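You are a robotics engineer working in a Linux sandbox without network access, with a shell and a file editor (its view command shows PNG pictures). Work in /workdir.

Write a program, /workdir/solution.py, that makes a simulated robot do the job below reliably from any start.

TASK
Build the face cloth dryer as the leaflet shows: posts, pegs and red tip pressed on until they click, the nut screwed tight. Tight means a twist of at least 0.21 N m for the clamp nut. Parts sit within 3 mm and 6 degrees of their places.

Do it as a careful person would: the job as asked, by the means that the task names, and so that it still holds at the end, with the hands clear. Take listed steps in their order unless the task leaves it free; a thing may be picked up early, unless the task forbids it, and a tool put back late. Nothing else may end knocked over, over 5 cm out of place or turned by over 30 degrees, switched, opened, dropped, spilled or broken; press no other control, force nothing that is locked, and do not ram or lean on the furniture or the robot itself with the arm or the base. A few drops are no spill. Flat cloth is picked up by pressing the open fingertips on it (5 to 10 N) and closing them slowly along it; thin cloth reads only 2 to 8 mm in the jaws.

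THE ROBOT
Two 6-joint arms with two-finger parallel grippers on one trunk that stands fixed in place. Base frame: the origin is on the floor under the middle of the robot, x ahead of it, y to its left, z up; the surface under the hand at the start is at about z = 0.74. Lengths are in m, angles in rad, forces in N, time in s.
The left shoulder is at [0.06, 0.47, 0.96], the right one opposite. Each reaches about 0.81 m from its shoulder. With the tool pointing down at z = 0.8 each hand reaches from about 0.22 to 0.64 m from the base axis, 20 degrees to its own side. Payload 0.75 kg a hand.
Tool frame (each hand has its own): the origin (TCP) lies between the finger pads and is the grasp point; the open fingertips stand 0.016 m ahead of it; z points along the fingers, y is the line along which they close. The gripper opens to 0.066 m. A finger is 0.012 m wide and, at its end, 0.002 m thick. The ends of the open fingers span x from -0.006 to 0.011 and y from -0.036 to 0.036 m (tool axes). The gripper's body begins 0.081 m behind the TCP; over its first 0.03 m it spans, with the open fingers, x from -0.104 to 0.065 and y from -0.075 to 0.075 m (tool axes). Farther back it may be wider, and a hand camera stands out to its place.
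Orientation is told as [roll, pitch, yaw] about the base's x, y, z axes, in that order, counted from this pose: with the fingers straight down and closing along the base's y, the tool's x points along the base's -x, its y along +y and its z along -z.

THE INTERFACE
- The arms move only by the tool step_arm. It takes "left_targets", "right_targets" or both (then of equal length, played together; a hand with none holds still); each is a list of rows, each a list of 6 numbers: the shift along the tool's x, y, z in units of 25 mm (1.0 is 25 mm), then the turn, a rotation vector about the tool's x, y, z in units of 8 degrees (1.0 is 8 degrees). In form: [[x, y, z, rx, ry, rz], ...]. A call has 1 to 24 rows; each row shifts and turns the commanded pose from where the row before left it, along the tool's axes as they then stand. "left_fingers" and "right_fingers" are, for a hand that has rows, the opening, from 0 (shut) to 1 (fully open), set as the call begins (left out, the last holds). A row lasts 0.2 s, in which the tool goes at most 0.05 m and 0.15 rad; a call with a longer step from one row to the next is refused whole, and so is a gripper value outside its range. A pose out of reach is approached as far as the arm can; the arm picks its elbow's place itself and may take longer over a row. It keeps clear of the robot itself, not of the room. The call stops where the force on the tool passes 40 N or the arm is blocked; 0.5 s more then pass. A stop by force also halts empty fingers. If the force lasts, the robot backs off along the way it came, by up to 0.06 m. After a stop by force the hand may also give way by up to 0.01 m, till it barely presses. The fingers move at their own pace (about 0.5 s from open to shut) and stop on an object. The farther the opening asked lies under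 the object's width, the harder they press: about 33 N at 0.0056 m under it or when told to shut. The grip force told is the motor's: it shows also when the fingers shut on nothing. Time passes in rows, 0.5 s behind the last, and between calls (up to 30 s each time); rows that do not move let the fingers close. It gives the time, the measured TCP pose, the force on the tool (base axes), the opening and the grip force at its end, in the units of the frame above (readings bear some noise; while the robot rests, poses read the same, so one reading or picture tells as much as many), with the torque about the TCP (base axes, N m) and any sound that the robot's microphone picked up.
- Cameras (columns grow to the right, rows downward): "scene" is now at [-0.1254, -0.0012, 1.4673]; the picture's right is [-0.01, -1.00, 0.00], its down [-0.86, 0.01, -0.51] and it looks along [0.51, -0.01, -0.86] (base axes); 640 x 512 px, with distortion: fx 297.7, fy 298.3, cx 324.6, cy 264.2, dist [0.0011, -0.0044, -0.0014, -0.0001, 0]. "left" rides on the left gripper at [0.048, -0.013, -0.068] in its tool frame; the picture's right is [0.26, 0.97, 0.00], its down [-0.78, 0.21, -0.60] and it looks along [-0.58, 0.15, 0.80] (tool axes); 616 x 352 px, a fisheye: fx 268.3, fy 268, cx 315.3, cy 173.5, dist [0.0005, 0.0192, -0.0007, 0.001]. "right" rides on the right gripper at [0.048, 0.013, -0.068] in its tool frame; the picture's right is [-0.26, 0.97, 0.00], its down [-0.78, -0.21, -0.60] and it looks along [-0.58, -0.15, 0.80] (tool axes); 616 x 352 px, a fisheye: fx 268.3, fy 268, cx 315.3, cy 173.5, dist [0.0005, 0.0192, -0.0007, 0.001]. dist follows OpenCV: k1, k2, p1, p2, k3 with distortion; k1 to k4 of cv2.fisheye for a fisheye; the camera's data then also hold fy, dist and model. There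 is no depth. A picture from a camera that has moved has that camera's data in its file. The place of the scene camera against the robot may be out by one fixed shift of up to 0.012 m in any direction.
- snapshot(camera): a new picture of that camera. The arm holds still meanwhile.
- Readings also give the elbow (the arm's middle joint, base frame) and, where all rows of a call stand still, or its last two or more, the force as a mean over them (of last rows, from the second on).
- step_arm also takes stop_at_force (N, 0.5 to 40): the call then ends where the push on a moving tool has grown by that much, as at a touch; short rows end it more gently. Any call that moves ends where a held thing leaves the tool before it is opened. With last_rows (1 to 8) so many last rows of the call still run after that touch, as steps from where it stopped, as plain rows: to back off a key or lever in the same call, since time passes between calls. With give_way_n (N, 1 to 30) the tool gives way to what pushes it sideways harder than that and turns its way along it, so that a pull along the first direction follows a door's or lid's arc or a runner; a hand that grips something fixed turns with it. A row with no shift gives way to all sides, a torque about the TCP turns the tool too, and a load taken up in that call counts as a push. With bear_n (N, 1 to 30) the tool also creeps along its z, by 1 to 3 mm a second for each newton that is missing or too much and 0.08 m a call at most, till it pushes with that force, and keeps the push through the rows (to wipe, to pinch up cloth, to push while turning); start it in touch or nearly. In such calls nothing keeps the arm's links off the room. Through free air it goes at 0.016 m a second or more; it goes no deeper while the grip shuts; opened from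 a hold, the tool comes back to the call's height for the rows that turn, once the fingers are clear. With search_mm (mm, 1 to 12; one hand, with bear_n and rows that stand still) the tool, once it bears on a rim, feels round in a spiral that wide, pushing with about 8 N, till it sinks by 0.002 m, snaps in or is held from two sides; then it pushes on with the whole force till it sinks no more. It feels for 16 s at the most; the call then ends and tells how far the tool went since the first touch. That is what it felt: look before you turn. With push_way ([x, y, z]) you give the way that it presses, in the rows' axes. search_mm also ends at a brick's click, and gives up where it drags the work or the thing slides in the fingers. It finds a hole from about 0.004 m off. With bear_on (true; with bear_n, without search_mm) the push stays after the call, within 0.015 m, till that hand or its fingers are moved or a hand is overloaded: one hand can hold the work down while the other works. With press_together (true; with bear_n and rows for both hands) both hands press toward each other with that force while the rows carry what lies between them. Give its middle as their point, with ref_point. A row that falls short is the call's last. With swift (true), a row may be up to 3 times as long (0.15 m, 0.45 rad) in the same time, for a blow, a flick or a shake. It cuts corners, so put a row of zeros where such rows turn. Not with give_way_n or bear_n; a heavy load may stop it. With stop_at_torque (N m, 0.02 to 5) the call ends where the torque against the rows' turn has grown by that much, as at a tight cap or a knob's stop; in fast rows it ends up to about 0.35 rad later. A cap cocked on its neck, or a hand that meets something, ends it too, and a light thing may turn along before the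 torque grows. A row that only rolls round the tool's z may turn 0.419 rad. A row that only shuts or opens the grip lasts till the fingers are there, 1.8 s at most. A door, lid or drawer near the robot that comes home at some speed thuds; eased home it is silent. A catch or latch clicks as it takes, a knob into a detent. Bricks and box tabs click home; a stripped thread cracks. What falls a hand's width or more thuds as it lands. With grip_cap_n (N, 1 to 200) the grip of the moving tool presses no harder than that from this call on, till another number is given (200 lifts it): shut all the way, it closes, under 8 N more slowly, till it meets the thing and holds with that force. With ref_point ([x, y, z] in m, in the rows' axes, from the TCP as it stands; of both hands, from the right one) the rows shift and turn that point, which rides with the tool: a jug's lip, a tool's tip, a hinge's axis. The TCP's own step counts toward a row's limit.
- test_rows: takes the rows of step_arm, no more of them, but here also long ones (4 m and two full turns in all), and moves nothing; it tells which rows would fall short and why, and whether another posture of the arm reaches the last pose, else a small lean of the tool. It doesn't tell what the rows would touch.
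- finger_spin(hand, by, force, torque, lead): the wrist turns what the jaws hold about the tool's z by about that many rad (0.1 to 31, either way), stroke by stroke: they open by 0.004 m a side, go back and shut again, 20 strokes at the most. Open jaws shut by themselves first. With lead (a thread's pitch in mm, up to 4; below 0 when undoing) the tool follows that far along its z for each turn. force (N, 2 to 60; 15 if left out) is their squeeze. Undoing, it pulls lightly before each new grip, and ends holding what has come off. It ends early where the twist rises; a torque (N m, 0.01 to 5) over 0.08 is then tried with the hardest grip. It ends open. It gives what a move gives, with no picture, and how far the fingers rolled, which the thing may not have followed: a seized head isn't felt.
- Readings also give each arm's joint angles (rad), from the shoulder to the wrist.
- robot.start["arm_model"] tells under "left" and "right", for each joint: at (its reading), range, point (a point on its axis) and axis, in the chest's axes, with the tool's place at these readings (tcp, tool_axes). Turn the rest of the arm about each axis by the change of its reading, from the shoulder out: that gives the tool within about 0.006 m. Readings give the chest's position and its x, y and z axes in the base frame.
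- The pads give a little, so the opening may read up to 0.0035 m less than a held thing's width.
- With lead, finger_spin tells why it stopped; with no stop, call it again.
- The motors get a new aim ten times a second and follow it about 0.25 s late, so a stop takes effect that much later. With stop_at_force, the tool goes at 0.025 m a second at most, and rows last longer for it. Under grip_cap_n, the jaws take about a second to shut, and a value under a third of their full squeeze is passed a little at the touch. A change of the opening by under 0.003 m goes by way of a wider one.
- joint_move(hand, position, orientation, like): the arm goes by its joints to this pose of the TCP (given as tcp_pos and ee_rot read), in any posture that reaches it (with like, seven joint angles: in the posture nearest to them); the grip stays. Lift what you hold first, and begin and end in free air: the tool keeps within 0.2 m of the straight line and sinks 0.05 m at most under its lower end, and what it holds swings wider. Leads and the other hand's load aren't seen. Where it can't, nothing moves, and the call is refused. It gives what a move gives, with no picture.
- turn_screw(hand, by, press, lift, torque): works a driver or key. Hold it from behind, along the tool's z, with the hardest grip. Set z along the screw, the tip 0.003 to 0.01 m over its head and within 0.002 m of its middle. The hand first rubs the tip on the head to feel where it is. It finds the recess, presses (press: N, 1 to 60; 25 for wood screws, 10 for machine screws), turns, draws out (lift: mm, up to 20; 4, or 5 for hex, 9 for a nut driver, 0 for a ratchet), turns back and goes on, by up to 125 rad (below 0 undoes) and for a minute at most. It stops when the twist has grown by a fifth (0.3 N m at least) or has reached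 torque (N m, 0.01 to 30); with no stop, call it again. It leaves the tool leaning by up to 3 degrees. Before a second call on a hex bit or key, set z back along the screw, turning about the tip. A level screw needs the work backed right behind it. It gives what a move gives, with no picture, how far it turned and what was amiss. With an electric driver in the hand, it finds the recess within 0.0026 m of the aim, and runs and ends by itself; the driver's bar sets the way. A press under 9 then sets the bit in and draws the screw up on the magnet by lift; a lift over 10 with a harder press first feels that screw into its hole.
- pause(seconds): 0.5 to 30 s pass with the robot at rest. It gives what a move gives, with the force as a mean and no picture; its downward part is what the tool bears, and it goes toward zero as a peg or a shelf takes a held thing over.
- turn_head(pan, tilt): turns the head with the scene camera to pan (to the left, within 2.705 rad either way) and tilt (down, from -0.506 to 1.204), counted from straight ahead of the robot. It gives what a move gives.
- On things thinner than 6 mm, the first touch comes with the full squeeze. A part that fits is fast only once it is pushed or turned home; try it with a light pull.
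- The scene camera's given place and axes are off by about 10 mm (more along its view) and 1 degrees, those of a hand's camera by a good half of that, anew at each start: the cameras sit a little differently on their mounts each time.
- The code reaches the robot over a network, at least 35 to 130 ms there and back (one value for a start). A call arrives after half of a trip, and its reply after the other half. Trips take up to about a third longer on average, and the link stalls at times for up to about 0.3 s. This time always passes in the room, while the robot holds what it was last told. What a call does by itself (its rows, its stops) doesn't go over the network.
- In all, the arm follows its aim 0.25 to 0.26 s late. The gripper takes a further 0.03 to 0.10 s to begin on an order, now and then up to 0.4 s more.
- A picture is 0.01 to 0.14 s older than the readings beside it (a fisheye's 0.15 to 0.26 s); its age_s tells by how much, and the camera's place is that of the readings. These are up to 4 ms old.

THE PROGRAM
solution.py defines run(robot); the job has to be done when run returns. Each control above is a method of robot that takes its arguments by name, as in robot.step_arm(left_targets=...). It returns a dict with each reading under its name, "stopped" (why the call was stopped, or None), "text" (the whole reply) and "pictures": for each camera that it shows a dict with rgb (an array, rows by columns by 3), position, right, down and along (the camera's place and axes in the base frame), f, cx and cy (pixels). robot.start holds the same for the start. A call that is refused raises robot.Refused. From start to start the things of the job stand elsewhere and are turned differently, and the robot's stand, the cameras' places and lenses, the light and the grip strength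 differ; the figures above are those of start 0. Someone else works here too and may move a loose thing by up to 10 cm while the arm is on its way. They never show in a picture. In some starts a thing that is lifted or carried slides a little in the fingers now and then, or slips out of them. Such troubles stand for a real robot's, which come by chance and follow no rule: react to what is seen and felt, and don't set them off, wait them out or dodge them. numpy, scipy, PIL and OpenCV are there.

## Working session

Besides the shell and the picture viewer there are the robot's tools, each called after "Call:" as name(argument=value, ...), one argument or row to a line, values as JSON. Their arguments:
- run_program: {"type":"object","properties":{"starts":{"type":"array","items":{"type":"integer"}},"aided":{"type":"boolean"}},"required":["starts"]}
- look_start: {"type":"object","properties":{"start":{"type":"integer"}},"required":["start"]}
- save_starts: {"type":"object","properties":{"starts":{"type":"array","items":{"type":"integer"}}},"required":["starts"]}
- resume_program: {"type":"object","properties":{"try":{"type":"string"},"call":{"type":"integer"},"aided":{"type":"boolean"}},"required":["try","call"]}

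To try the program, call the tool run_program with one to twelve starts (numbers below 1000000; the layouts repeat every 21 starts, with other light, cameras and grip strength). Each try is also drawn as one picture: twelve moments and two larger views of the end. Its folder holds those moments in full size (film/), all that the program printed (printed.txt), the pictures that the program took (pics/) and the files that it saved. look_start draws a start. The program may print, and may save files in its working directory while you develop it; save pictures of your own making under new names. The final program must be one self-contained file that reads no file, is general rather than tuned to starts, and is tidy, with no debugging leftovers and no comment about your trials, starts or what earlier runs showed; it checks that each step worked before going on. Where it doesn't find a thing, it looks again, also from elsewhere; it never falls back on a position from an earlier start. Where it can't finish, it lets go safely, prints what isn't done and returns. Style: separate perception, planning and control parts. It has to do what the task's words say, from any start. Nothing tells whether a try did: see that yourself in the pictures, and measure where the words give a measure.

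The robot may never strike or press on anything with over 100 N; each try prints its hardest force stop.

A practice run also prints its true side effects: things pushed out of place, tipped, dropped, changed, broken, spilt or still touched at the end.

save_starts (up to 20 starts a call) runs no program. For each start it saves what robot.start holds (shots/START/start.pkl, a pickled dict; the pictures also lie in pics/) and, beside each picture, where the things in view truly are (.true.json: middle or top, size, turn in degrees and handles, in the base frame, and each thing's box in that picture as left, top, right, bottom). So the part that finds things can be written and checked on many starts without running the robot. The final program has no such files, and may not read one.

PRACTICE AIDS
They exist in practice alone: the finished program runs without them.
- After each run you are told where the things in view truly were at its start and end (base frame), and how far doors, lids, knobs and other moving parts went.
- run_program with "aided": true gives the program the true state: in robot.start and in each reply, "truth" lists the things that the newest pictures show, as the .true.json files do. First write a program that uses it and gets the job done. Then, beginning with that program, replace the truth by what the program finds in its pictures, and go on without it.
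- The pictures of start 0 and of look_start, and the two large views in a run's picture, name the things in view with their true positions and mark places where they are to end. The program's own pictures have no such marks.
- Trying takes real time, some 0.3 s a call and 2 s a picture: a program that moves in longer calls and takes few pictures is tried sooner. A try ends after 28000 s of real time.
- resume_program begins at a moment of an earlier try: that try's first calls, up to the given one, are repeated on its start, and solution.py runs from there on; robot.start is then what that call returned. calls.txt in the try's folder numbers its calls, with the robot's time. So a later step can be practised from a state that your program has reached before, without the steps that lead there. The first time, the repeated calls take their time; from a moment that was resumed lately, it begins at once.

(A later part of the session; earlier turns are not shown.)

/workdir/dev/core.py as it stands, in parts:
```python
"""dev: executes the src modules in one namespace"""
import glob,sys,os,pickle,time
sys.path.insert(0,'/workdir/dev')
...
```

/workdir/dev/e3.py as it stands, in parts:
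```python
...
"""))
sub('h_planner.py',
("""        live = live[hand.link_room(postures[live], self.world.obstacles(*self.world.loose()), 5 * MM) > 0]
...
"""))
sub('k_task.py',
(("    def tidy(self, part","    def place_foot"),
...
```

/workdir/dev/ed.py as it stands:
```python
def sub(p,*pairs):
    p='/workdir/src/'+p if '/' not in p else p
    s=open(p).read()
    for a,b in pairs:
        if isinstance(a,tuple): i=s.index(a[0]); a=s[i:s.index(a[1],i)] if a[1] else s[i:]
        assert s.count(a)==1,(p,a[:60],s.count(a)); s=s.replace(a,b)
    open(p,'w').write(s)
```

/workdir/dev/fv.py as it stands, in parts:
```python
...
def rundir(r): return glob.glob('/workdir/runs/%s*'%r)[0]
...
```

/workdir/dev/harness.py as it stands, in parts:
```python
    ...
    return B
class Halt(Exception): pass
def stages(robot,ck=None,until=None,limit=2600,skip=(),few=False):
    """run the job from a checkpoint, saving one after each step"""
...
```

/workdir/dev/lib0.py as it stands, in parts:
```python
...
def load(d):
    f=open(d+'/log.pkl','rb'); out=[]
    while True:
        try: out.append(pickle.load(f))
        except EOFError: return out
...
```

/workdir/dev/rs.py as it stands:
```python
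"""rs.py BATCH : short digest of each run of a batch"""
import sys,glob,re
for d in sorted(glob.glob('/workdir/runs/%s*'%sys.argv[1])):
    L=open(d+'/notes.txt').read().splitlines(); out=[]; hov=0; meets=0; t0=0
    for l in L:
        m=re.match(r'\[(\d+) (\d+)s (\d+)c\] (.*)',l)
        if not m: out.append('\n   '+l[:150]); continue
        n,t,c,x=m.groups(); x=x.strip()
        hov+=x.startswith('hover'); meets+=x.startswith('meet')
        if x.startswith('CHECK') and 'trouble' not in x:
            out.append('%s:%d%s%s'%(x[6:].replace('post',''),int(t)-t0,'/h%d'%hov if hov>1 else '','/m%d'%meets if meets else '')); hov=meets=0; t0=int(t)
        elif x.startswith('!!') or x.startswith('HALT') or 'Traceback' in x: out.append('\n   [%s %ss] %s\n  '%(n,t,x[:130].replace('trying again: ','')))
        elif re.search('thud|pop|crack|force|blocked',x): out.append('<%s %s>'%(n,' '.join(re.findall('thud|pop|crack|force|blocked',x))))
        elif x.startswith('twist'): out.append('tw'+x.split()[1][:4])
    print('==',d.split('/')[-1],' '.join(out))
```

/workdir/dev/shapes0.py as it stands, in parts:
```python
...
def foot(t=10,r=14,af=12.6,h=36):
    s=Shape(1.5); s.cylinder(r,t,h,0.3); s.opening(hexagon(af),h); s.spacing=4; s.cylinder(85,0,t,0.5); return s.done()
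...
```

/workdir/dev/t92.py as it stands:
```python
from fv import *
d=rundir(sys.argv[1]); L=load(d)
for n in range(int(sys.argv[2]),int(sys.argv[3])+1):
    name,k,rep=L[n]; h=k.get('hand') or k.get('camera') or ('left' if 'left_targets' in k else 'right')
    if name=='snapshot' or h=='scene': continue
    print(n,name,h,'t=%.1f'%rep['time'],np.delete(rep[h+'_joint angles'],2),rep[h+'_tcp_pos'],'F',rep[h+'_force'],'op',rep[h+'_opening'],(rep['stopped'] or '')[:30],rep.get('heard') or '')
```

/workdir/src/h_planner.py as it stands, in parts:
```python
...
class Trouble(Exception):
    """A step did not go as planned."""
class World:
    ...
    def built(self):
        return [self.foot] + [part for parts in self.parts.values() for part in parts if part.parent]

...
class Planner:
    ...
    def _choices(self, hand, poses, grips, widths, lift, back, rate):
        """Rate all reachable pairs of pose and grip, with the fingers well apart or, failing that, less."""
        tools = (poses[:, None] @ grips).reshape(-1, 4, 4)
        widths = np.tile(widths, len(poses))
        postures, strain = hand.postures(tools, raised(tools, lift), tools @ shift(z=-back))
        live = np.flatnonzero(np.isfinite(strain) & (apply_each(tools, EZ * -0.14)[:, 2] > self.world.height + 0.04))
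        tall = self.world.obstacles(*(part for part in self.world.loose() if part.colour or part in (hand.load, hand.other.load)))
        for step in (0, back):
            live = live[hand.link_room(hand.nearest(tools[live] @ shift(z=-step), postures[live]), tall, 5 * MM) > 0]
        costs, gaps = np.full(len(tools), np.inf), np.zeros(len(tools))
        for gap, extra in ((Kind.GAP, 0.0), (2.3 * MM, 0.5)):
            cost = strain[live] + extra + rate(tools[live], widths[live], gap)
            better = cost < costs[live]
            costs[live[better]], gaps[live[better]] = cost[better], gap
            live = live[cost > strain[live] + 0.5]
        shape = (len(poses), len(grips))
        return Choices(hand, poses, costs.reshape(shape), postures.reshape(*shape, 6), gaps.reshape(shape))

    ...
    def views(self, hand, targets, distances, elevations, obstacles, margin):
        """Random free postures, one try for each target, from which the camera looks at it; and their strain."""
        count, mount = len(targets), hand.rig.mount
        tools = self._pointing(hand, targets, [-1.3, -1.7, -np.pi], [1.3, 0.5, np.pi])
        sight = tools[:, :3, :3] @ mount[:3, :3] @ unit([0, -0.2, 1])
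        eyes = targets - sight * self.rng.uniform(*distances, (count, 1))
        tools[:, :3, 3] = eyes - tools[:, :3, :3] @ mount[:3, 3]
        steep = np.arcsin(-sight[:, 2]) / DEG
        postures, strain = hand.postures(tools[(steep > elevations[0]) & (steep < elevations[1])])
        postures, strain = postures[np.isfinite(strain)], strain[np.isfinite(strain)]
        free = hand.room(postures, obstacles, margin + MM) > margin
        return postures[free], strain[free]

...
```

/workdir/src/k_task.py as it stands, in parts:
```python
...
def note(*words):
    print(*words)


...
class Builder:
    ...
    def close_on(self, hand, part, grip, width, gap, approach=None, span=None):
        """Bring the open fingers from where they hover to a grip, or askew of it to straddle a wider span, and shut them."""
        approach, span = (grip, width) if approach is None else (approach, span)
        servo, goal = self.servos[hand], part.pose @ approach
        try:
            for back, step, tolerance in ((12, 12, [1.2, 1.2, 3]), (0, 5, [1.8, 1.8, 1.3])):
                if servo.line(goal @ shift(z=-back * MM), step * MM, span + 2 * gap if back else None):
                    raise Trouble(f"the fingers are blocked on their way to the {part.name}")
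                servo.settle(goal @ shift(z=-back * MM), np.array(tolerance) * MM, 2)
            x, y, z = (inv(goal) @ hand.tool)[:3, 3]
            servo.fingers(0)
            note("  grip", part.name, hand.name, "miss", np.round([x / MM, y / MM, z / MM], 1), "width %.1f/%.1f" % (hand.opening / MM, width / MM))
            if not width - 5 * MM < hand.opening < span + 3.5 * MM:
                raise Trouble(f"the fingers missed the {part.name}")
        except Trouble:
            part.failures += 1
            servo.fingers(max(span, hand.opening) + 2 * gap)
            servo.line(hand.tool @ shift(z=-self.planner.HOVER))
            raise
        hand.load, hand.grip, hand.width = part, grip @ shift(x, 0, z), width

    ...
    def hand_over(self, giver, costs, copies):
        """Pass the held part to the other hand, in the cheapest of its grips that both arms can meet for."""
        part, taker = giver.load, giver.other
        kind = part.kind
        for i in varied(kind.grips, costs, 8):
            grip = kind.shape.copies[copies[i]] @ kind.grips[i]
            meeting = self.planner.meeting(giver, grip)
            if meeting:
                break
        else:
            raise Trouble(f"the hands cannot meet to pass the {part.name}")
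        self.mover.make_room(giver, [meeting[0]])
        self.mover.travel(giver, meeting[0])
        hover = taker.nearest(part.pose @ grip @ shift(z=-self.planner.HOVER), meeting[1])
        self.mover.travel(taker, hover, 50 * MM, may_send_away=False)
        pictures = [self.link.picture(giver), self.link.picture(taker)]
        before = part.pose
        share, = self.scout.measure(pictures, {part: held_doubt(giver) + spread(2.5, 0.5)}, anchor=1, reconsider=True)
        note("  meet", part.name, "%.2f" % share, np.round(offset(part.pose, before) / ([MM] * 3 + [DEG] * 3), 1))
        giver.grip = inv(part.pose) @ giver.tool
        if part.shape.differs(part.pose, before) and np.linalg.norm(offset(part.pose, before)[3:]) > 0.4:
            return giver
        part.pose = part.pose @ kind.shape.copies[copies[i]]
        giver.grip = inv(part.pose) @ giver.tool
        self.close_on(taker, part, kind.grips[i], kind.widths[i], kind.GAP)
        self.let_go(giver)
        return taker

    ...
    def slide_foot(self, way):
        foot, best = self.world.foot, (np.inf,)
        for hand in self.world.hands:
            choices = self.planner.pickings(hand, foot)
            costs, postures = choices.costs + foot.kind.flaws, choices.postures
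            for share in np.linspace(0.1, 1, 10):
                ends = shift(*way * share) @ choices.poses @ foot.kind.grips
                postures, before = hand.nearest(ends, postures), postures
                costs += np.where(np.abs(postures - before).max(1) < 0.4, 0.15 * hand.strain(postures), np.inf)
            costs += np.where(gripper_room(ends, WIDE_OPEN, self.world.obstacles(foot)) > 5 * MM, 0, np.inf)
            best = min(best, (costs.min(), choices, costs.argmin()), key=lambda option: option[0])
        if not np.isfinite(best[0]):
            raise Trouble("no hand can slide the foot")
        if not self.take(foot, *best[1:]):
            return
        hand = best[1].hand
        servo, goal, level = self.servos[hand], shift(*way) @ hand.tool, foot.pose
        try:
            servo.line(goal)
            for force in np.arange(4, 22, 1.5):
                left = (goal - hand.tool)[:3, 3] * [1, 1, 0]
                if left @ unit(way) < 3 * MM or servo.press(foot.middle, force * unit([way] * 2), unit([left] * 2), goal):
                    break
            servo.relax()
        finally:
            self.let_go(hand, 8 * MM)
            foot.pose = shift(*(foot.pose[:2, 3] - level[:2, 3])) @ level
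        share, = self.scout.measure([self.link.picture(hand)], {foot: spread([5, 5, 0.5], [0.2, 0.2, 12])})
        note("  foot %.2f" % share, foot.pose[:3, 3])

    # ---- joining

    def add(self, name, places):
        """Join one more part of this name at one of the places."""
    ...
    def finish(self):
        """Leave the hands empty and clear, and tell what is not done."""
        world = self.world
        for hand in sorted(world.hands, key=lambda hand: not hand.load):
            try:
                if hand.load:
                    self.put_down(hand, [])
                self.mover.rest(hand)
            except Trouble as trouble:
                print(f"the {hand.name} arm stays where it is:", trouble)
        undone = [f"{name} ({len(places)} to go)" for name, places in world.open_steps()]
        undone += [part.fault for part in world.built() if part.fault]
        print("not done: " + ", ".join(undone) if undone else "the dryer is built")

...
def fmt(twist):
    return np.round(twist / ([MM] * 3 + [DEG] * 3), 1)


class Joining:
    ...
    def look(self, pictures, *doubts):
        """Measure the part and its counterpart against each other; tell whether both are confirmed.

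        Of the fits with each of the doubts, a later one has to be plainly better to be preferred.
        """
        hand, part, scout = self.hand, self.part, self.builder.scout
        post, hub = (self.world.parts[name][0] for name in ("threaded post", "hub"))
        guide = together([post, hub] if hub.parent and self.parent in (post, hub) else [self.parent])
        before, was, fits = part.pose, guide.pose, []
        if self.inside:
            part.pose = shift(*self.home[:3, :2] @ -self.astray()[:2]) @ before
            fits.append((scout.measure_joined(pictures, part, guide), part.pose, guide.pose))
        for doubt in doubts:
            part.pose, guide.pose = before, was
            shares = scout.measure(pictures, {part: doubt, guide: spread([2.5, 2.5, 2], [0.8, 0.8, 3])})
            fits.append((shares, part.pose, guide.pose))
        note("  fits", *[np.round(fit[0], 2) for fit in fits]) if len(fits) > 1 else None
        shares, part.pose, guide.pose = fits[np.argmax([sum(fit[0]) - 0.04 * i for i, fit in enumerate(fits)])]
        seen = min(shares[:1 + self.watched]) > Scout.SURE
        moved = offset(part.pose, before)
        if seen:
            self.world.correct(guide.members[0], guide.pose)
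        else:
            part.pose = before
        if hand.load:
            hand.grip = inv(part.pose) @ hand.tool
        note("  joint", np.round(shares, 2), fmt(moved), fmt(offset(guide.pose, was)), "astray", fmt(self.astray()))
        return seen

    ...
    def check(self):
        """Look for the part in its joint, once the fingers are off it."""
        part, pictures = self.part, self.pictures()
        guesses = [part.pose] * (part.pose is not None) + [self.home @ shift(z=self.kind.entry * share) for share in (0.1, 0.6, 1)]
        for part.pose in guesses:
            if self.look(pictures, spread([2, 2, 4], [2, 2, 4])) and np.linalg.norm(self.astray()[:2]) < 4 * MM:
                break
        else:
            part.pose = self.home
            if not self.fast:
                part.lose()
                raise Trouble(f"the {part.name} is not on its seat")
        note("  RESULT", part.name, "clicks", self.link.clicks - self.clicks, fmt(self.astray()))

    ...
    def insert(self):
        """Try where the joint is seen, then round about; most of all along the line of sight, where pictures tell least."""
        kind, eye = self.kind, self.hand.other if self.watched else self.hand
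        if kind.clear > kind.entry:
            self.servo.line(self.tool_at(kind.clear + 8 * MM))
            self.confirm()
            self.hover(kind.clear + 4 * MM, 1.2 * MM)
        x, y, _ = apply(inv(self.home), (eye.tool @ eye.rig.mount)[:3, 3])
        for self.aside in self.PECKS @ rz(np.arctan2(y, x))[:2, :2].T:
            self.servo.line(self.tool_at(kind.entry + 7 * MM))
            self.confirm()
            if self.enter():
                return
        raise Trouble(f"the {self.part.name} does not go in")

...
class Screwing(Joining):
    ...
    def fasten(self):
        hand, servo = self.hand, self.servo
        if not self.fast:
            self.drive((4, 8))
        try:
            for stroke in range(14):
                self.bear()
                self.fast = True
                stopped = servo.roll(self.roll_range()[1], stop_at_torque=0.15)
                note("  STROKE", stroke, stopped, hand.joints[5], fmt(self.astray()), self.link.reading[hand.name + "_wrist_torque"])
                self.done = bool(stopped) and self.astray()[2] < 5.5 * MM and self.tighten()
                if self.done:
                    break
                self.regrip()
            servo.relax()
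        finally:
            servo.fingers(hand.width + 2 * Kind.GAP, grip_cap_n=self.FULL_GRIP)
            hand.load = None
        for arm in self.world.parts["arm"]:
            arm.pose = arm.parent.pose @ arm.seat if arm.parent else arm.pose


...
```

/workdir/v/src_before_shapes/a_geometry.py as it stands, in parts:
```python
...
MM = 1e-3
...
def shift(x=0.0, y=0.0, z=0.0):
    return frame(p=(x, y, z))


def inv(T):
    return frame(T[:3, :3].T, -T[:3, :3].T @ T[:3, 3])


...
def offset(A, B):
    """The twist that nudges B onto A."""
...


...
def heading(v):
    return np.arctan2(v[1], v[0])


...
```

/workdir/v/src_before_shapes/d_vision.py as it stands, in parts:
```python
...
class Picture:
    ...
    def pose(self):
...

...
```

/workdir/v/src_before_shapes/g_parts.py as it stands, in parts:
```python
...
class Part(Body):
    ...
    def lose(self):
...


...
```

```bash
cd /workdir/dev; cat > e4.py <<'EOF'
from ed import sub
sub('h_planner.py',("        for step in (0, back):","        for step in (0, back / 2, back):"))
sub('k_task.py',
('''        for part.pose in guesses:
            if self.look''','''        for guess in guesses:
            part.pose = guess
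            if self.look'''),
('''        for self.aside in self.PECKS @ rz(np.arctan2(y, x))[:2, :2].T:
''','''        for peck in self.PECKS:
            self.aside = rz(np.arctan2(y, x))[:2, :2] @ peck
'''),
('''            except Trouble as trouble:
                print("trying again:", trouble)
''','''            except Exception as trouble:
                print("trying again:", trouble)
                note(traceback.format_exc()) if not isinstance(trouble, Trouble) else None
'''),
('''            except Trouble as trouble:
                print(f"the {hand.name} arm stays''','''            except Exception as trouble:
                print(f"the {hand.name} arm stays'''),
('''        moved = offset(part.pose, before)
''','''        note("  moved", fmt(offset(part.pose, before)))
'''),
("np.round(shares, 2), fmt(moved), fmt(offset(guide","np.round(shares, 2), fmt(offset(guide"),
("            for stroke in range(14):","            for _ in range(14):"),
('note("  STROKE", stroke, stopped','note("  STROKE", stopped'),
)
sub('h_planner.py',("        count, mount = len(targets), hand.rig.mount\n","        mount = hand.rig.mount\n"),
("self.rng.uniform(*distances, (count, 1))","self.rng.uniform(*distances, (len(targets), 1))"))
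sub('/workdir/dev/harness.py',("class Halt(Exception)","class Halt(BaseException)"))
sub('/workdir/dev/core.py',("import glob,sys,os,pickle,time","import glob,sys,os,pickle,time,traceback"))
EOF
python e4.py; cat > build.py <<'EOF'
"""build.py [OUT]: joins the src modules into one file, without the dev notes"""
import ast,glob,sys,re
HEAD='''"""Builds the face cloth dryer as its leaflet shows.

The parts are known by their shapes. The hand cameras survey the table, which also calibrates both arms,
and each part is found by its colour and measured by its edges. The foot is slid to where both hands can
work on it. Then, in the leaflet's order, each part is picked up, passed to the other hand if it needs
another grip, and guided onto its seat while the other hand watches. A step counts as done only after a
click, a twist that the nut withstands, or a picture of the part on its seat.

Sections: geometry, kinematics, shapes, perception, planning, control, looking, and the job itself.
Lengths are in m and angles in rad, unless marked as mm or degrees.
"""

'''
text=''.join(open(f).read() for f in sorted(glob.glob('/workdir/src/[a-z]_*.py')))
lines=text.splitlines(True); drop=set()
isnote=lambda v:isinstance(v,ast.Call) and getattr(v.func,'id','')=='note'
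for n in ast.walk(ast.parse(text)):
    if isinstance(n,ast.Expr) and (isnote(n.value) or isinstance(n.value,ast.IfExp) and isnote(n.value.body)): drop|=set(range(n.lineno-1,n.end_lineno))
    if isinstance(n,ast.FunctionDef) and n.name in ('note','fmt'): drop|=set(range(n.lineno-1,n.end_lineno+2))
out=HEAD+''.join(l for i,l in enumerate(lines) if i not in drop)
tree=ast.parse(out); assert not re.search(r'\b(note|fmt|extra)\(|traceback',out)
for f in ast.walk(tree):
    if isinstance(f,ast.FunctionDef):
        names=[n for n in ast.walk(f) if isinstance(n,ast.Name)]
        un={n.id for n in names if isinstance(n.ctx,ast.Store)}-{n.id for n in names if isinstance(n.ctx,ast.Load)}-{'_'}
        un|={a.arg for a in f.args.args}-{n.id for n in names}-{'self'}
        if un: print('unused in',f.name,un)
    if isinstance(f,(ast.FunctionDef,ast.ClassDef)) and not f.name.startswith('__') and f.name!='run' and len(re.findall(r'\b%s\b'%f.name,out))<2: print('never used:',f.name)
open(sys.argv[1] if len(sys.argv)>1 else '/workdir/solution.py','w').write(out)
print(out.count('\n'),'lines; longest',max(map(len,out.splitlines())),'; over 130:',sum(len(l)>130 for l in out.splitlines()))
EOF
python build.py /workdir/v/built.py; python -m pyflakes /workdir/v/built.py 2>&1 | head; python -c "
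import time;t=time.time();exec(open('/workdir/v/built.py').read());print(time.time()-t)"; timeout 500 python fake.py 024_start2 few; tail -3 /workdir/v/fake.txt; grep -c Traceback /workdir/v/fake.txt
```

```text
never used: heading
unused in _mask {'free'}
unused in close_on {'y'}
unused in hand_over {'share'}
3354 lines; longest 144 ; over 130: 24
python3.13: No module named pyflakes
0.5432872772216797
missing []
693.6000000000005 []
[680s]   push  4 [-0.6 -1.   0.9  0.   1.  -0.1]
[683s]   push  4 [-1.2 -0.8 -9.4  0.   1.2  0.1]
[694s] !! the dryer is built
0
```

```bash
cd /workdir/dev; grep -h "meet" ../runs/027*/notes.txt | awk '{print $6}' | sort | head -8 | tr '\n' ' '; grep -h " foot " ../runs/02[5-7]*/notes.txt | grep -v grip | grep -v look | cut -c1-60; grep -n "def heading" -B1 -A5 ../src/a_geometry.py; cat > e5.py <<'EOF'
from ed import sub
sub('k_task.py',
('''        giver.grip = inv(part.pose) @ giver.tool
        if part.shape.differs''','''        part.pose = part.pose if share > self.scout.SURE else before
        giver.grip = inv(part.pose) @ giver.tool
        if part.shape.differs'''),
("            x, y, z = (inv(goal) @ hand.tool)[:3, 3]\n","            miss = (inv(goal) @ hand.tool)[:3, 3]\n"),
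("np.round([x / MM, y / MM, z / MM], 1)","np.round(miss / MM, 1)"),
("grip @ shift(x, 0, z), width","grip @ shift(*miss * [1, 0, 1]), width"),
('''        note("  foot %.2f" % share, foot.pose[:3, 3])
''','''        note("  foot %.2f" % share, foot.pose[:3, 3])
        if share < 0.8 * self.scout.SURE:
            foot.lose()
            raise Trouble("the foot is not where it was slid to")
'''))
EOF
python e5.py; cat > /workdir/solution.py <<'EOF'
import sys; sys.path.insert(0,'/workdir/dev')
from harness import *
def run(robot):
    Builder.PATIENCE=5
    stages(robot, limit=2900)
EOF
```

```text
0.47 0.51 0.54 0.55 0.56 0.58 0.59 0.60 [89 186s 53c]   foot 0.96 [0.362 0.053 0.741]
[106 210s 53c]   foot 0.81 [0.346 0.067 0.74 ]
[123 228s 54c]   foot 0.79 [0.345 0.066 0.741]
[138 245s 54c]   foot 0.82 [0.346 0.067 0.74 ]
[154 262s 55c]   foot 0.75 [0.346 0.066 0.74 ]
[170 280s 55c]   foot 0.84 [0.346 0.066 0.74 ]
[186 297s 55c]   foot 0.79 [0.346 0.066 0.74 ]
[204 316s 56c]   foot 0.83 [0.346 0.067 0.74 ]
[204 316s 56c] !! trying again: the foot could not be brough
[238 365s 62c]   foot 0.79 [0.346 0.066 0.74 ]
[255 383s 63c]   foot 0.79 [0.346 0.067 0.74 ]
[271 400s 63c]   foot 0.87 [0.346 0.067 0.74 ]
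[288 418s 63c]   foot 0.83 [0.345 0.066 0.74 ]
[303 434s 64c]   foot 0.83 [0.345 0.066 0.74 ]
[320 452s 64c]   foot 0.82 [0.345 0.066 0.74 ]
[337 470s 65c]   foot 0.82 [0.345 0.066 0.74 ]
[353 488s 65c]   foot 0.80 [0.345 0.067 0.74 ]
[353 488s 65c] !! trying again: the foot could not be brough
[372 516s 69c]   foot 0.81 [0.345 0.066 0.74 ]
[387 532s 69c]   foot 0.82 [0.345 0.066 0.74 ]
[404 550s 70c]   foot 0.82 [0.346 0.066 0.741]
[421 568s 70c]   foot 0.80 [0.345 0.066 0.74 ]
[437 585s 71c]   foot 0.83 [0.346 0.066 0.74 ]
[454 603s 71c]   foot 0.82 [0.345 0.067 0.74 ]
[472 622s 71c]   foot 0.82 [0.346 0.066 0.74 ]
[489 639s 72c]   foot 0.83 [0.345 0.066 0.74 ]
[489 639s 72c] !! trying again: the foot could not be brough
[508 668s 76c]   foot 0.81 [0.346 0.066 0.74 ]
[526 687s 76c]   foot 0.87 [0.346 0.067 0.74 ]
[542 704s 77c]   foot 0.85 [0.346 0.066 0.74 ]
[559 722s 77c]   foot 0.80 [0.346 0.066 0.74 ]
[575 739s 77c]   foot 0.77 [0.346 0.066 0.741]
[591 757s 78c]   foot 0.80 [0.346 0.066 0.74 ]
[606 773s 78c]   foot 0.84 [0.345 0.066 0.74 ]
[622 790s 79c]   foot 0.82 [0.345 0.066 0.74 ]
[622 790s 79c] !! trying again: the foot could not be brough
[639 818s 83c]   foot 0.81 [0.345 0.066 0.74 ]
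[656 836s 84c]   foot 0.83 [0.345 0.066 0.74 ]
[672 853s 84c]   foot 0.81 [0.345 0.066 0.74 ]
[688 870s 85c]   foot 0.80 [0.345 0.066 0.74 ]
[705 888s 85c]   foot 0.83 [0.345 0.066 0.74 ]
[721 905s 86c]   foot 0.85 [0.345 0.066 0.74 ]
[737 922s 86c]   foot 0.85 [0.345 0.066 0.74 ]
[754 940s 87c]   foot 0.84 [0.345 0.066 0.74 ]
[754 940s 87c] !! trying again: the foot could not be brough
[773 969s 91c]   foot 0.79 [0.345 0.066 0.74 ]
[790 987s 92c]   foot 0.72 [0.345 0.066 0.741]
[806 1005s 92c]   foot 0.84 [0.345 0.066 0.74 ]
[824 1024s 93c]   foot 0.84 [0.345 0.066 0.74 ]
[840 1041s 93c]   foot 0.86 [0.345 0.066 0.74 ]
[858 1059s 93c]   foot 0.87 [0.345 0.066 0.74 ]
[873 1075s 94c]   foot 0.85 [0.345 0.066 0.74 ]
[889 1092s 94c]   foot 0.82 [0.345 0.065 0.74 ]
[889 1092s 94c] !! trying again: the foot could not be broug
[905 1119s 98c]   foot 0.80 [0.345 0.066 0.74 ]
[922 1137s 99c]   foot 0.78 [0.344 0.066 0.74 ]
[939 1155s 99c]   foot 0.79 [0.344 0.066 0.74 ]
[162 300s 60c]   foot 0.91 [ 0.339 -0.084  0.74 ]
[178 318s 61c]   foot 0.87 [ 0.339 -0.088  0.74 ]
[194 336s 61c]   foot 0.87 [ 0.34  -0.088  0.74 ]
[91 184s 51c]   foot 0.81 [0.364 0.06  0.741]
[110 208s 51c]   foot 0.87 [0.35  0.069 0.741]
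[112 241s 47c]   foot 0.81 [0.354 0.098 0.741]
[130 261s 48c]   foot 0.78 [0.354 0.098 0.741]
[147 280s 48c]   foot 0.72 [0.353 0.098 0.741]
[162 297s 49c]   foot 0.76 [0.353 0.098 0.741]
[176 313s 49c]   foot 0.74 [0.353 0.098 0.741]
[113 213s 54c]   foot 0.96 [0.328 0.07  0.741]
[178 344s 87c]   foot 0.93 [ 0.35  -0.096  0.74 ]
[98 188s 51c]   foot 0.88 [0.372 0.051 0.741]
[118 212s 52c]   foot 0.86 [0.348 0.071 0.74 ]
[107 230s 47c]   foot 0.88 [0.355 0.1   0.74 ]
[195 360s 72c]   foot 0.92 [ 0.401 -0.139  0.741]
[81 163s 71c]   foot 0.88 [0.383 0.037 0.741]
[101 189s 72c]   foot 0.87 [0.345 0.069 0.739]
[130 239s 62c]   foot 0.90 [ 0.357 -0.104  0.739]
[164 303s 66c]   foot 0.57 [ 0.408 -0.138  0.741]
100-
101:def heading(v):
102-    return np.arctan2(v[1], v[0])
103-
104-
105-def angle_between(a, b):
106-    return np.arccos(np.clip(unit(a) @ unit(b), -1, 1))
```

```bash
cd /workdir/dev; python - <<'EOF'
from ed import sub
sub('a_geometry.py',("def heading(v):\n    return np.arctan2(v[1], v[0])\n\n\n",""))
EOF
python build.py /workdir/v/built.py
```

```text
unused in _mask {'free'}
3354 lines; longest 144 ; over 130: 24
```

Call:
run_program(
  starts=[10,12,13,14],
)

```text
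start 10: the program ran to its end; ended at 2034 s after 1249 calls; force stops 0; side effects: none; picture: runs/029_start10/film.png
truly, at the start (base frame, m): dryer foot middle [0.608, -0.055, 0.758], turned -91.0 degrees; drip dish middle [0.663, 0.353, 0.757], turned -11.0 degrees; arm hub middle [0.574, 0.125, 0.766], turned -139.0 degrees; dryer arm middle [0.403, -0.405, 0.753], turned 25.0 degrees; dryer arm middle [0.435, -0.175, 0.745], turned 74.0 degrees; dryer arm middle [0.492, -0.509, 0.753], turned -171.0 degrees; dryer arm middle [0.725, -0.224, 0.745], turned -60.0 degrees; dryer arm middle [0.649, -0.342, 0.753], turned -145.0 degrees; dryer arm middle [0.565, -0.197, 0.745], turned 3.0 degrees; hub cover middle [0.446, -0.005, 0.748], turned -116.0 degrees; short post middle [0.493, 0.349, 0.814], turned -89.0 degrees; post coupler middle [0.397, 0.204, 0.767], turned 112.0 degrees; threaded post middle [0.494, 0.289, 0.829], turned -89.0 degrees; hanging peg middle [0.463, -0.332, 0.755], turned 39.0 degrees; hanging peg middle [0.703, -0.411, 0.755], turned -163.0 degrees; hanging peg middle [0.358, -0.336, 0.745], turned 9.0 degrees
truly, at the end (base frame, m): dryer foot middle [0.449, -0.171, 0.758], turned -93.0 degrees; drip dish middle [0.449, -0.172, 0.761], turned 77.0 degrees; arm hub middle [0.449, -0.171, 1.002], turned -155.0 degrees; dryer arm middle [0.387, -0.128, 1.007], turned 145.0 degrees; dryer arm middle [0.38, -0.202, 1.007], turned -155.0 degrees; dryer arm middle [0.455, -0.096, 1.007], turned 85.0 degrees; dryer arm middle [0.442, -0.246, 1.007], turned -95.0 degrees; dryer arm middle [0.517, -0.14, 1.007], turned 24.0 degrees; dryer arm middle [0.51, -0.216, 1.007], turned -36.0 degrees; hub cover middle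 [0.448, -0.171, 1.022], turned -88.0 degrees; short post middle [0.449, -0.171, 0.821], turned -152.0 degrees; post coupler middle [0.449, -0.171, 0.89], turned 146.0 degrees; threaded post middle [0.449, -0.171, 0.973], turned -155.0 degrees; hanging peg middle [0.46, -0.042, 1.01], turned 86.0 degrees; hanging peg middle [0.554, -0.248, 1.011], turned -35.0 degrees; hanging peg middle [0.331, -0.225, 1.011], turned -153.0 degrees
open: []

start 12: the program ran to its end; ended at 2234 s after 1285 calls; force stops 0; side effects: dryer arm2 on the floor; picture: runs/029_start12/film.png
truly, at the start (base frame, m): dryer foot middle [0.585, -0.04, 0.758], turned -19.0 degrees; drip dish middle [0.69, 0.293, 0.757], turned -175.0 degrees; arm hub middle [0.71, 0.144, 0.766], turned -161.0 degrees; dryer arm middle [0.424, -0.15, 0.745], turned -82.0 degrees; dryer arm middle [0.542, -0.18, 0.745], turned -6.0 degrees; dryer arm middle [0.376, -0.474, 0.748], turned -27.0 degrees; dryer arm middle [0.431, -0.394, 0.753], turned -167.0 degrees; dryer arm middle [0.537, -0.283, 0.766], turned 88.0 degrees; dryer arm middle [0.631, -0.311, 0.753], turned -20.0 degrees; hub cover middle [0.519, 0.148, 0.756], turned 36.0 degrees; short post middle [0.526, 0.323, 0.814], turned -88.0 degrees; post coupler middle [0.407, 0.104, 0.764], turned -102.0 degrees; threaded post middle [0.528, 0.263, 0.829], turned -88.0 degrees; hanging peg middle [0.475, -0.213, 0.747], turned 108.0 degrees; hanging peg middle [0.507, -0.488, 0.755], turned -27.0 degrees; hanging peg middle [0.756, -0.537, 0.747], turned 170.0 degrees
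truly, at the end (base frame, m): dryer foot middle [0.443, -0.144, 0.758], turned -19.0 degrees; drip dish middle [0.444, -0.145, 0.761], turned -174.0 degrees; arm hub middle [0.443, -0.144, 1.002], turned 156.0 degrees; dryer arm middle [0.382, -0.189, 1.005], turned -144.0 degrees; dryer arm middle [0.505, -0.1, 1.005], turned 36.0 degrees; dryer arm middle [0.374, -0.114, 1.005], turned 156.0 degrees; dryer arm middle [0.512, -0.175, 1.005], turned -24.0 degrees; dryer arm middle [0.451, -0.22, 1.005], turned -84.0 degrees; hub cover middle [0.658, -0.589, 0.748], turned -89.0 degrees; short post middle [0.443, -0.144, 0.821], turned -140.0 degrees; post coupler middle [0.443, -0.144, 0.89], turned -140.0 degrees; threaded post middle [0.443, -0.144, 0.973], turned -140.0 degrees; hanging peg middle [0.698, -0.528, 0.747], turned 96.0 degrees; hanging peg middle [0.507, -0.488, 0.755], turned -27.0 degrees; hanging peg middle [0.751, -0.543, 0.754], turned 84.0 degrees; hanging peg middle [0.52, -0.364, 0.755], turned -71.0 degrees
open: [('arm', 1), ('cover', 1)]

start 13: the program ran to its end; ended at 1757 s after 1093 calls; force stops 0; side effects: dryer peg5 is still touched; picture: runs/029_start13/film.png
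truly, at the start (base frame, m): dryer foot middle [0.495, -0.02, 0.758], turned -90.0 degrees; drip dish middle [0.621, 0.391, 0.757], turned -88.0 degrees; arm hub middle [0.663, 0.04, 0.758], turned -173.0 degrees; dryer arm middle [0.354, -0.382, 0.753], turned -49.0 degrees; dryer arm middle [0.325, -0.267, 0.755], turned 47.0 degrees; dryer arm middle [0.362, -0.103, 0.745], turned -95.0 degrees; dryer arm middle [0.622, -0.083, 0.745], turned -94.0 degrees; dryer arm middle [0.572, -0.431, 0.755], turned -94.0 degrees; dryer arm middle [0.362, 0.046, 0.745], turned -86.0 degrees; hub cover middle [0.49, 0.178, 0.755], turned 144.0 degrees; short post middle [0.439, 0.416, 0.814], turned -81.0 degrees; post coupler middle [0.456, 0.308, 0.767], turned 142.0 degrees; threaded post middle [0.449, 0.357, 0.829], turned -81.0 degrees; hanging peg middle [0.436, -0.227, 0.755], turned -60.0 degrees; hanging peg middle [0.453, -0.157, 0.747], turned -85.0 degrees; hanging peg middle [0.459, -0.468, 0.75], turned 154.0 degrees
truly, at the end (base frame, m): dryer foot middle [0.338, 0.083, 0.758], turned -89.0 degrees; drip dish middle [0.338, 0.082, 0.761], turned -138.0 degrees; arm hub middle [0.338, 0.083, 1.002], turned 149.0 degrees; dryer arm middle [0.274, 0.123, 1.007], turned 148.0 degrees; dryer arm middle [0.335, 0.008, 1.007], turned -92.0 degrees; dryer arm middle [0.34, 0.158, 1.007], turned 88.0 degrees; dryer arm middle [0.403, 0.045, 1.007], turned -29.0 degrees; dryer arm middle [0.271, 0.047, 1.007], turned -152.0 degrees; dryer arm middle [0.403, 0.119, 1.007], turned 29.0 degrees; hub cover middle [0.338, 0.084, 1.022], turned 165.0 degrees; short post middle [0.338, 0.083, 0.821], turned -91.0 degrees; post coupler middle [0.338, 0.083, 0.89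], turned -151.0 degrees; threaded post middle [0.338, 0.083, 0.973], turned -31.0 degrees; hanging peg middle [0.228, 0.152, 1.011], turned 148.0 degrees; hanging peg middle [0.342, 0.213, 1.011], turned 88.0 degrees; hanging peg middle [0.223, 0.021, 1.011], turned -150.0 degrees
open: []

start 14: the program ran to its end; ended at 2425 s after 1381 calls; force stops 0; side effects: none; picture: runs/029_start14/film.png
truly, at the start (base frame, m): dryer foot middle [0.521, -0.039, 0.758], turned 164.0 degrees; drip dish middle [0.608, 0.347, 0.757], turned 133.0 degrees; arm hub middle [0.61, 0.147, 0.766], turned 135.0 degrees; dryer arm middle [0.288, -0.247, 0.748], turned -86.0 degrees; dryer arm middle [0.554, -0.166, 0.745], turned -171.0 degrees; dryer arm middle [0.589, -0.491, 0.745], turned 25.0 degrees; dryer arm middle [0.563, -0.212, 0.766], turned -13.0 degrees; dryer arm middle [0.369, -0.451, 0.753], turned -53.0 degrees; dryer arm middle [0.505, -0.465, 0.751], turned -131.0 degrees; hub cover middle [0.391, 0.14, 0.755], turned -67.0 degrees; short post middle [0.45, 0.381, 0.814], turned -92.0 degrees; post coupler middle [0.339, 0.003, 0.759], turned 53.0 degrees; threaded post middle [0.448, 0.321, 0.829], turned -92.0 degrees; hanging peg middle [0.353, -0.379, 0.78], turned 124.0 degrees; hanging peg middle [0.44, -0.245, 0.755], turned -112.0 degrees; hanging peg middle [0.349, -0.118, 0.747], turned 121.0 degrees
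truly, at the end (base frame, m): dryer foot middle [0.34, 0.063, 0.758], turned 166.0 degrees; drip dish middle [0.34, 0.063, 0.761], turned 98.0 degrees; arm hub middle [0.339, 0.063, 1.002], turned 105.0 degrees; dryer arm middle [0.412, 0.043, 1.007], turned -15.0 degrees; dryer arm middle [0.286, 0.01, 1.007], turned -136.0 degrees; dryer arm middle [0.359, -0.01, 1.007], turned -75.0 degrees; dryer arm middle [0.392, 0.116, 1.007], turned 45.0 degrees; dryer arm middle [0.266, 0.08, 1.007], turned 168.0 degrees; dryer arm middle [0.32, 0.136, 1.007], turned 105.0 degrees; hub cover middle [0.34, 0.064, 1.022], turned -103.0 degrees; short post middle [0.34, 0.063, 0.821], turned -73.0 degrees; post coupler middle [0.34, 0.063, 0.89], turned -74.0 degrees; threaded post middle [0.34, 0.063, 0.973], turned -14.0 degrees; hanging peg middle [0.247, -0.028, 1.011], turned -136.0 degrees; hanging peg middle [0.306, 0.188, 1.01], turned 106.0 degrees; hanging peg middle [0.213, 0.086, 1.01], turned -156.0 degrees
open: [('peg', 1)]
```

```bash
cd /workdir/dev; python rs.py 029
```

```text
== 029_start10 survey:90 foot:356 dish1:62 short1:50 coupler1:51 threaded1:44 hub1:79 arm1:50 arm2:45 arm3:104/m2 arm4:93/m2 arm5:91/m2 arm6:96/m2 cover1:67 tw0.02 tw0.40 nut1:204 
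   [941 1505s] !! the red tip cannot be joined as it lies in the fingers
   redtip1:64 peg1:52 peg2:84/m1 peg3:58 peg4:91/m2 peg5:101/m2 peg6:94/m2 
   [1249 2034s] !! the dryer is built
  
== 029_start12 survey:91 
   [156 311s] !! the cover is not where it was seen
   foot:574 
   [351 687s] !! the dish slipped out of the left hand
   dish1:104 
   [499 898s] !! the short post does not go in
   short1:231/h16 coupler1:49 threaded1:43 hub1:125/h7 arm1:59 arm2:50 
   [831 1342s] !! the fingers missed the arm
   
   [843 1365s] !! there is no free way for the right arm
   
   [879 1457s] !! the fingers missed the arm
   <884 thud> 
   [893 1485s] !! the arm is not where it was seen
   
   [1009 1687s] !! the arm and the hub are not seen as expected
   arm3:366/m4 arm4:62 
   [1072 1814s] !! the arm is not where it was seen
   arm5:215 
   [1153 1969s] !! no arm is to be found
   
   [1189 2043s] !! no arm is to be found
   
   [1219 2104s] !! no arm is to be found
   
   [1250 2167s] !! no arm is to be found
   
   [1285 2234s] !! no arm is to be found
   
   [1285 2234s] !! not done: arm (1 to go), cover (1 to go), nut (1 to go), red tip (1 to go), peg (6 to go)
  
== 029_start13 survey:93 
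   [84 204s] !! the fingers missed the arm
   
   [88 217s] !! the arm is not where it was seen
   <128 blocked> <136 blocked> foot:220 dish1:57 short1:48 coupler1:41 threaded1:39 hub1:48 
   [356 616s] !! the hands cannot meet to pass the arm
   arm1:137/m4 arm2:67 arm3:45 arm4:73/m1 arm5:81/m1 arm6:79/m1 cover1:53 
   [797 1266s] !! the nut slipped out of the left hand
   tw0.02 tw0.34 nut1:212 redtip1:49 peg1:61 peg2:77/m1 peg3:46 peg4:63/m1 <1044 pop thud> <1045 thud> peg5:81/m1 peg6:79/m1 
   [1093 1757s] !! the dryer is built
  
== 029_start14 survey:94 
   [81 176s] !! the nut is not where it was seen
   <129 blocked> foot:211 dish1:56 short1:41 coupler1:49 threaded1:39 hub1:55 arm1:55 arm2:70/m1 arm3:73/m1 arm4:73/m1 arm5:74/m1 arm6:94/m2 cover1:53 
   [788 1245s] !! the nut slipped out of the left hand
   tw0.04 tw0.35 nut1:233 redtip1:46 
   [845 1324s] !! the peg is not where it was seen
   peg1:118/m1 
   [938 1508s] !! a view is left out: there is no free way for the right arm
   
   [958 1574s] !! the peg and the arm are not seen as expected
   
   [962 1580s] !! the peg is not on its seat
   
   [1042 1747s] !! the peg and the arm are not seen as expected
   
   [1046 1757s] !! a view is left out: there is no free way for the right arm
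   
   [1049 1792s] !! the peg and the arm are not seen as expected
   
   [1071 1846s] !! a view is left out: there is no free way for the right arm
   
   [1071 1846s] !! a view is left out: there is no free way for the right arm
   
   [1071 1846s] !! a view is left out: there is no free way for the right arm
   <1083 thud thud> <1084 thud> peg2:458/h2/m3 peg3:66/m1 peg4:74/m1 
   [1220 2111s] !! the peg and the arm are not seen as expected
   peg5:106/m2 
   [1241 2138s] !! no peg is to be found
   
   [1275 2210s] !! no peg is to be found
   
   [1310 2276s] !! the peg is not where it was seen
   
   [1352 2365s] !! no peg is to be found
   
   [1381 2425s] !! no peg is to be found
   
   [1381 2425s] !! not done: peg (1 to go)
  
```

```bash
cd /workdir/dev; cat > nl.py <<'EOF'
"""nl.py RUN n0 n1 [regex to drop]: notes between two calls"""
import sys,glob,re
d=glob.glob('/workdir/runs/%s*'%sys.argv[1])[0]; drop=sys.argv[4] if len(sys.argv)>4 else 'moved|CHECK trouble'
for l in open(d+'/notes.txt'):
    m=re.match(r'\[(\d+) (\d+)s \d+c\]\s*(.*)',l)
    if m and int(sys.argv[2])<=int(m[1])<=int(sys.argv[3]) and not re.search(drop,l): print(m[1],m[2]+'s',re.sub(r'\s+',' ',m[3]).replace('[ ','[').replace('. ',' ').replace('np.float64','')[:170])
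EOF
python nl.py 029_start13 778 815; echo; python nl.py 029_start13 1020 1056
```

```text
779 1238s STROKE None 2.1377023534229282 [0.7 -0.9 0.7 1.6 -1.1 -28.5] [0.05, -0.07, 0.08]
784 1244s fits [0.67 0.75] [0.72 0.68]
784 1244s joint [0.67 0.75] [0.2 -1.1 -0.2 -0.5 0 -0.1] astray [-0.2 0.1 0.6 1.1 0.3 -27.7]
785 1247s regrip [0.3 -0 -1 -0.4 -0.3 -0 ] 30.5
787 1251s STROKE None 2.0914744620903196 [-1.3 -0 -0.4 1.3 1.5 89.5] [-0.18, -0.14, 0.04]
792 1256s fits [0.68 0.78] [0.64 0.74]
792 1256s joint [0.68 0.78] [0.1 -1 0.3 -0.5 -0.3 0.2] astray [-0 -0.2 -0.4 -0.2 1.3 88.6]
794 1259s regrip [-0.3 -0.1 -0.5 0.3 0.2 0 ] 30.6
796 1265s step_arm ['stopped in row 11 (left hand): the held thing left the tool; the commanded pose is now the measured one']
797 1266s !! the nut slipped out of the left hand
802 1269s fits [0.73 0.79] [0.74 0.77]
802 1269s joint [0.73 0.79] [0 2 -0.8 1.1 0.2 -0.1] astray [-0.2 -0.4 -0.7 -0.2 0.1 -0.3]
802 1269s RESULT nut clicks 0 [-0.2 -0.4 -0.7 -0.2 0.1 -0.3]
805 1278s grip nut left miss [0.4 0 0 ] width 30.7/31.0
807 1280s step_arm ['stopped in row 2 (left hand): the torque grew by the amount asked; the commanded pose is now the measured one']
807 1280s STROKE stopped in row 2 (left hand): the torque grew by the amount asked; the commanded pose is now the measured one -0.47841010695519426 [-0.7 0.3 -0.9 -0.2 -0.1 -6.9] [
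810 1285s step_arm ['stopped in row 8 (left hand): the torque grew by the amount asked; the commanded pose is now the measured one']
812 1287s twist 0.028 -0.36535729186692967
813 1288s twist 0.348 -0.35581540607631734

1022 1628s grip peg left miss [1 0.7 -1.8] width 14.0/14.9
1024 1630s direct 0.10 handover inf
1030 1646s crown 0.49 [-0 0.1 0.1 0 0.3 0.6]
1030 1646s fits [0.53 0.53] [0.59 0.47]
1030 1646s joint [0.53 0.53] [0.1 1 0.7 -0.2 0.4 -0.2] astray [1.2 -1.4 31.3 0.5 -0.5 -0.2]
1033 1649s fits [0.58 0.6 ] [0.61 0.57]
1033 1649s joint [0.58 0.6 ] [-0.6 2.9 1.7 -0 -0.6 0.3] astray [3 0.5 14.8 -0.6 -1.3 0.3]
1037 1654s hover [-0.2 -0 15.1 -0.2 -0.4 -0.3] [0 0.]
1038 1655s touch [-0.2 -0.2 7.4 -0.7 0.4 -0.3]
1039 1658s push 4 [-1.2 -1.4 5.2 -0.5 0.5 -0 ]
1040 1661s push 4 [-1 -1 2.6 0 -0.2 -0.1]
1041 1664s push 8 [-4.2 -0.1 -6.9 -0.7 1.1 0.2]
1042 1667s step_arm ['heard: snap']
1042 1667s push 13 [-3.8 -0.5 -9.5 -0.9 1.2 0.2]
1044 1669s step_arm ['heard: pop, thud']
1045 1670s step_arm ['heard: thud']
1047 1670s joint [0.04 0.62] [0.6 -2.7 -0.8 0.5 -0.1 -0.5] astray [-4.1 0.1 -8.5 -0.9 1.2 0.3]
1047 1670s fits [0.19 0.6 ] [0.11 0.62]
1047 1670s joint [0.19 0.6 ] [-1.9 -5.4 -1 0.5 -0.3 1.4] astray [0 0 1.1 0 0 0 ]
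1047 1670s fits [0.13 0.6 ] [0.06 0.59]
1047 1670s joint [0.13 0.6 ] [-1.8 0.6 -0.6 -0 -0.3 1.2] astray [0 -0 6.5 0 0 0 ]
1047 1670s joint [0.11 0.63] [-0.1 -1.6 2.8 -0.4 -0.6 -0.4] astray [0 -0 10.9 0 0 0 ]
1047 1670s RESULT peg clicks 1 [0 0 0 0 0 0.]
1047 1670s CHECK peg5
1047 1670s pick peg 2.13 right [[0.11, inf], [0.11, 1.03], [0.11, 1.03]]
1049 1679s look peg 0.71 [1.8 -2.3 -0.3 2.7 0 0.2]
1055 1686s grip peg right miss [0.1 -0.8 0 ] width 29.1/30.3
1056 1688s direct inf handover 1.80
```

```bash
cd /workdir/dev; python t92.py 029_start13 1036 1046; python fv.py 029_start13 1033 1047 z=420 w=200; cp ../v/a.png ../v/b.png; python - <<'EOF'
from fv import *
L=load(rundir('029_start13'))
print([(n,list(L[n][2].get('pictures',{}))) for n in range(1034,1048)]); print(L[1044][1],L[1044][2]['text'][:300])
EOF
```

```text
1036 joint_move left t=1652.7 [ 0.97   0.497  0.956  0.271  1.314 -0.688] [0.3367, -0.0262, 1.0509] F [1.1, -2.1, 1.6] op 0.014  
1037 joint_move left t=1653.5 [ 0.97   0.497  0.962  0.271  1.314 -0.691] [0.336, -0.0253, 1.049] F [3.4, -6.2, 2.9] op 0.014  
1038 step_arm left t=1654.7 [ 0.97   0.51   0.963  0.271  1.316 -0.689] [0.336, -0.0257, 1.0415] F [-5.4, 6.5, -2.4] op 0.014  
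1039 step_arm left t=1657.7 [ 0.976  0.499  0.988  0.265  1.3   -0.686] [0.3347, -0.0246, 1.0393] F [5.0, -9.1, 4.1] op 0.014  
1040 step_arm left t=1660.7 [ 0.974  0.485  1.025  0.271  1.264 -0.7  ] [0.3348, -0.0247, 1.0365] F [-4.4, 4.5, 2.3] op 0.014  
1041 step_arm left t=1663.7 [ 0.97   0.497  1.028  0.264  1.274 -0.695] [0.336, -0.022, 1.0273] F [-4.8, 6.5, 1.4] op 0.0139  
1042 step_arm left t=1666.7 [ 0.972  0.501  1.031  0.265  1.271 -0.695] [0.3357, -0.0225, 1.0247] F [4.1, -6.9, 13.6] op 0.014  snap
1043 step_arm left t=1667.7 [ 0.97   0.499  1.031  0.265  1.271 -0.695] [0.3363, -0.0222, 1.0257] F [-0.1, 0.8, 1.7] op 0.014  
1044 step_arm left t=1668.7 [ 0.97   0.499  1.031  0.264  1.271 -0.695] [0.3365, -0.0219, 1.0256] F [4.0, -4.3, 2.9] op 0.0238  pop, thud
1045 step_arm left t=1670.3 [ 0.949  0.454  0.988  0.264  1.365 -0.686] [0.3372, -0.0049, 1.0605] F [1.3, -0.8, -5.1] op 0.0238  thud
[(1034, []), (1035, []), (1036, []), (1037, []), (1038, []), (1039, []), (1040, []), (1041, []), (1042, []), (1043, []), (1044, []), (1045, []), (1046, ['left']), (1047, ['right'])]
{'left_targets': [[0.0, 0.0, 0.0, 0.0, 0.0, 0.0]], 'left_fingers': 0.3621212121212121} time: 1668.7
left_tcp_pos: [0.3365, -0.0219, 1.0256]
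left_ee_rot: [0.007, -0.429, -1.63]
left_force: [4.0, -4.3, 2.9]
left_mean force: [2.39, -3.05, 1.79]
left_wrist_torque: [-0.03, 0.1, -0.04]
left_opening: 0.0238
left_grasp_force: 0.0
left_joint angles: [0.97, 0.499, 0.0, 1.031, 0.264, 1.271, -0.6
```

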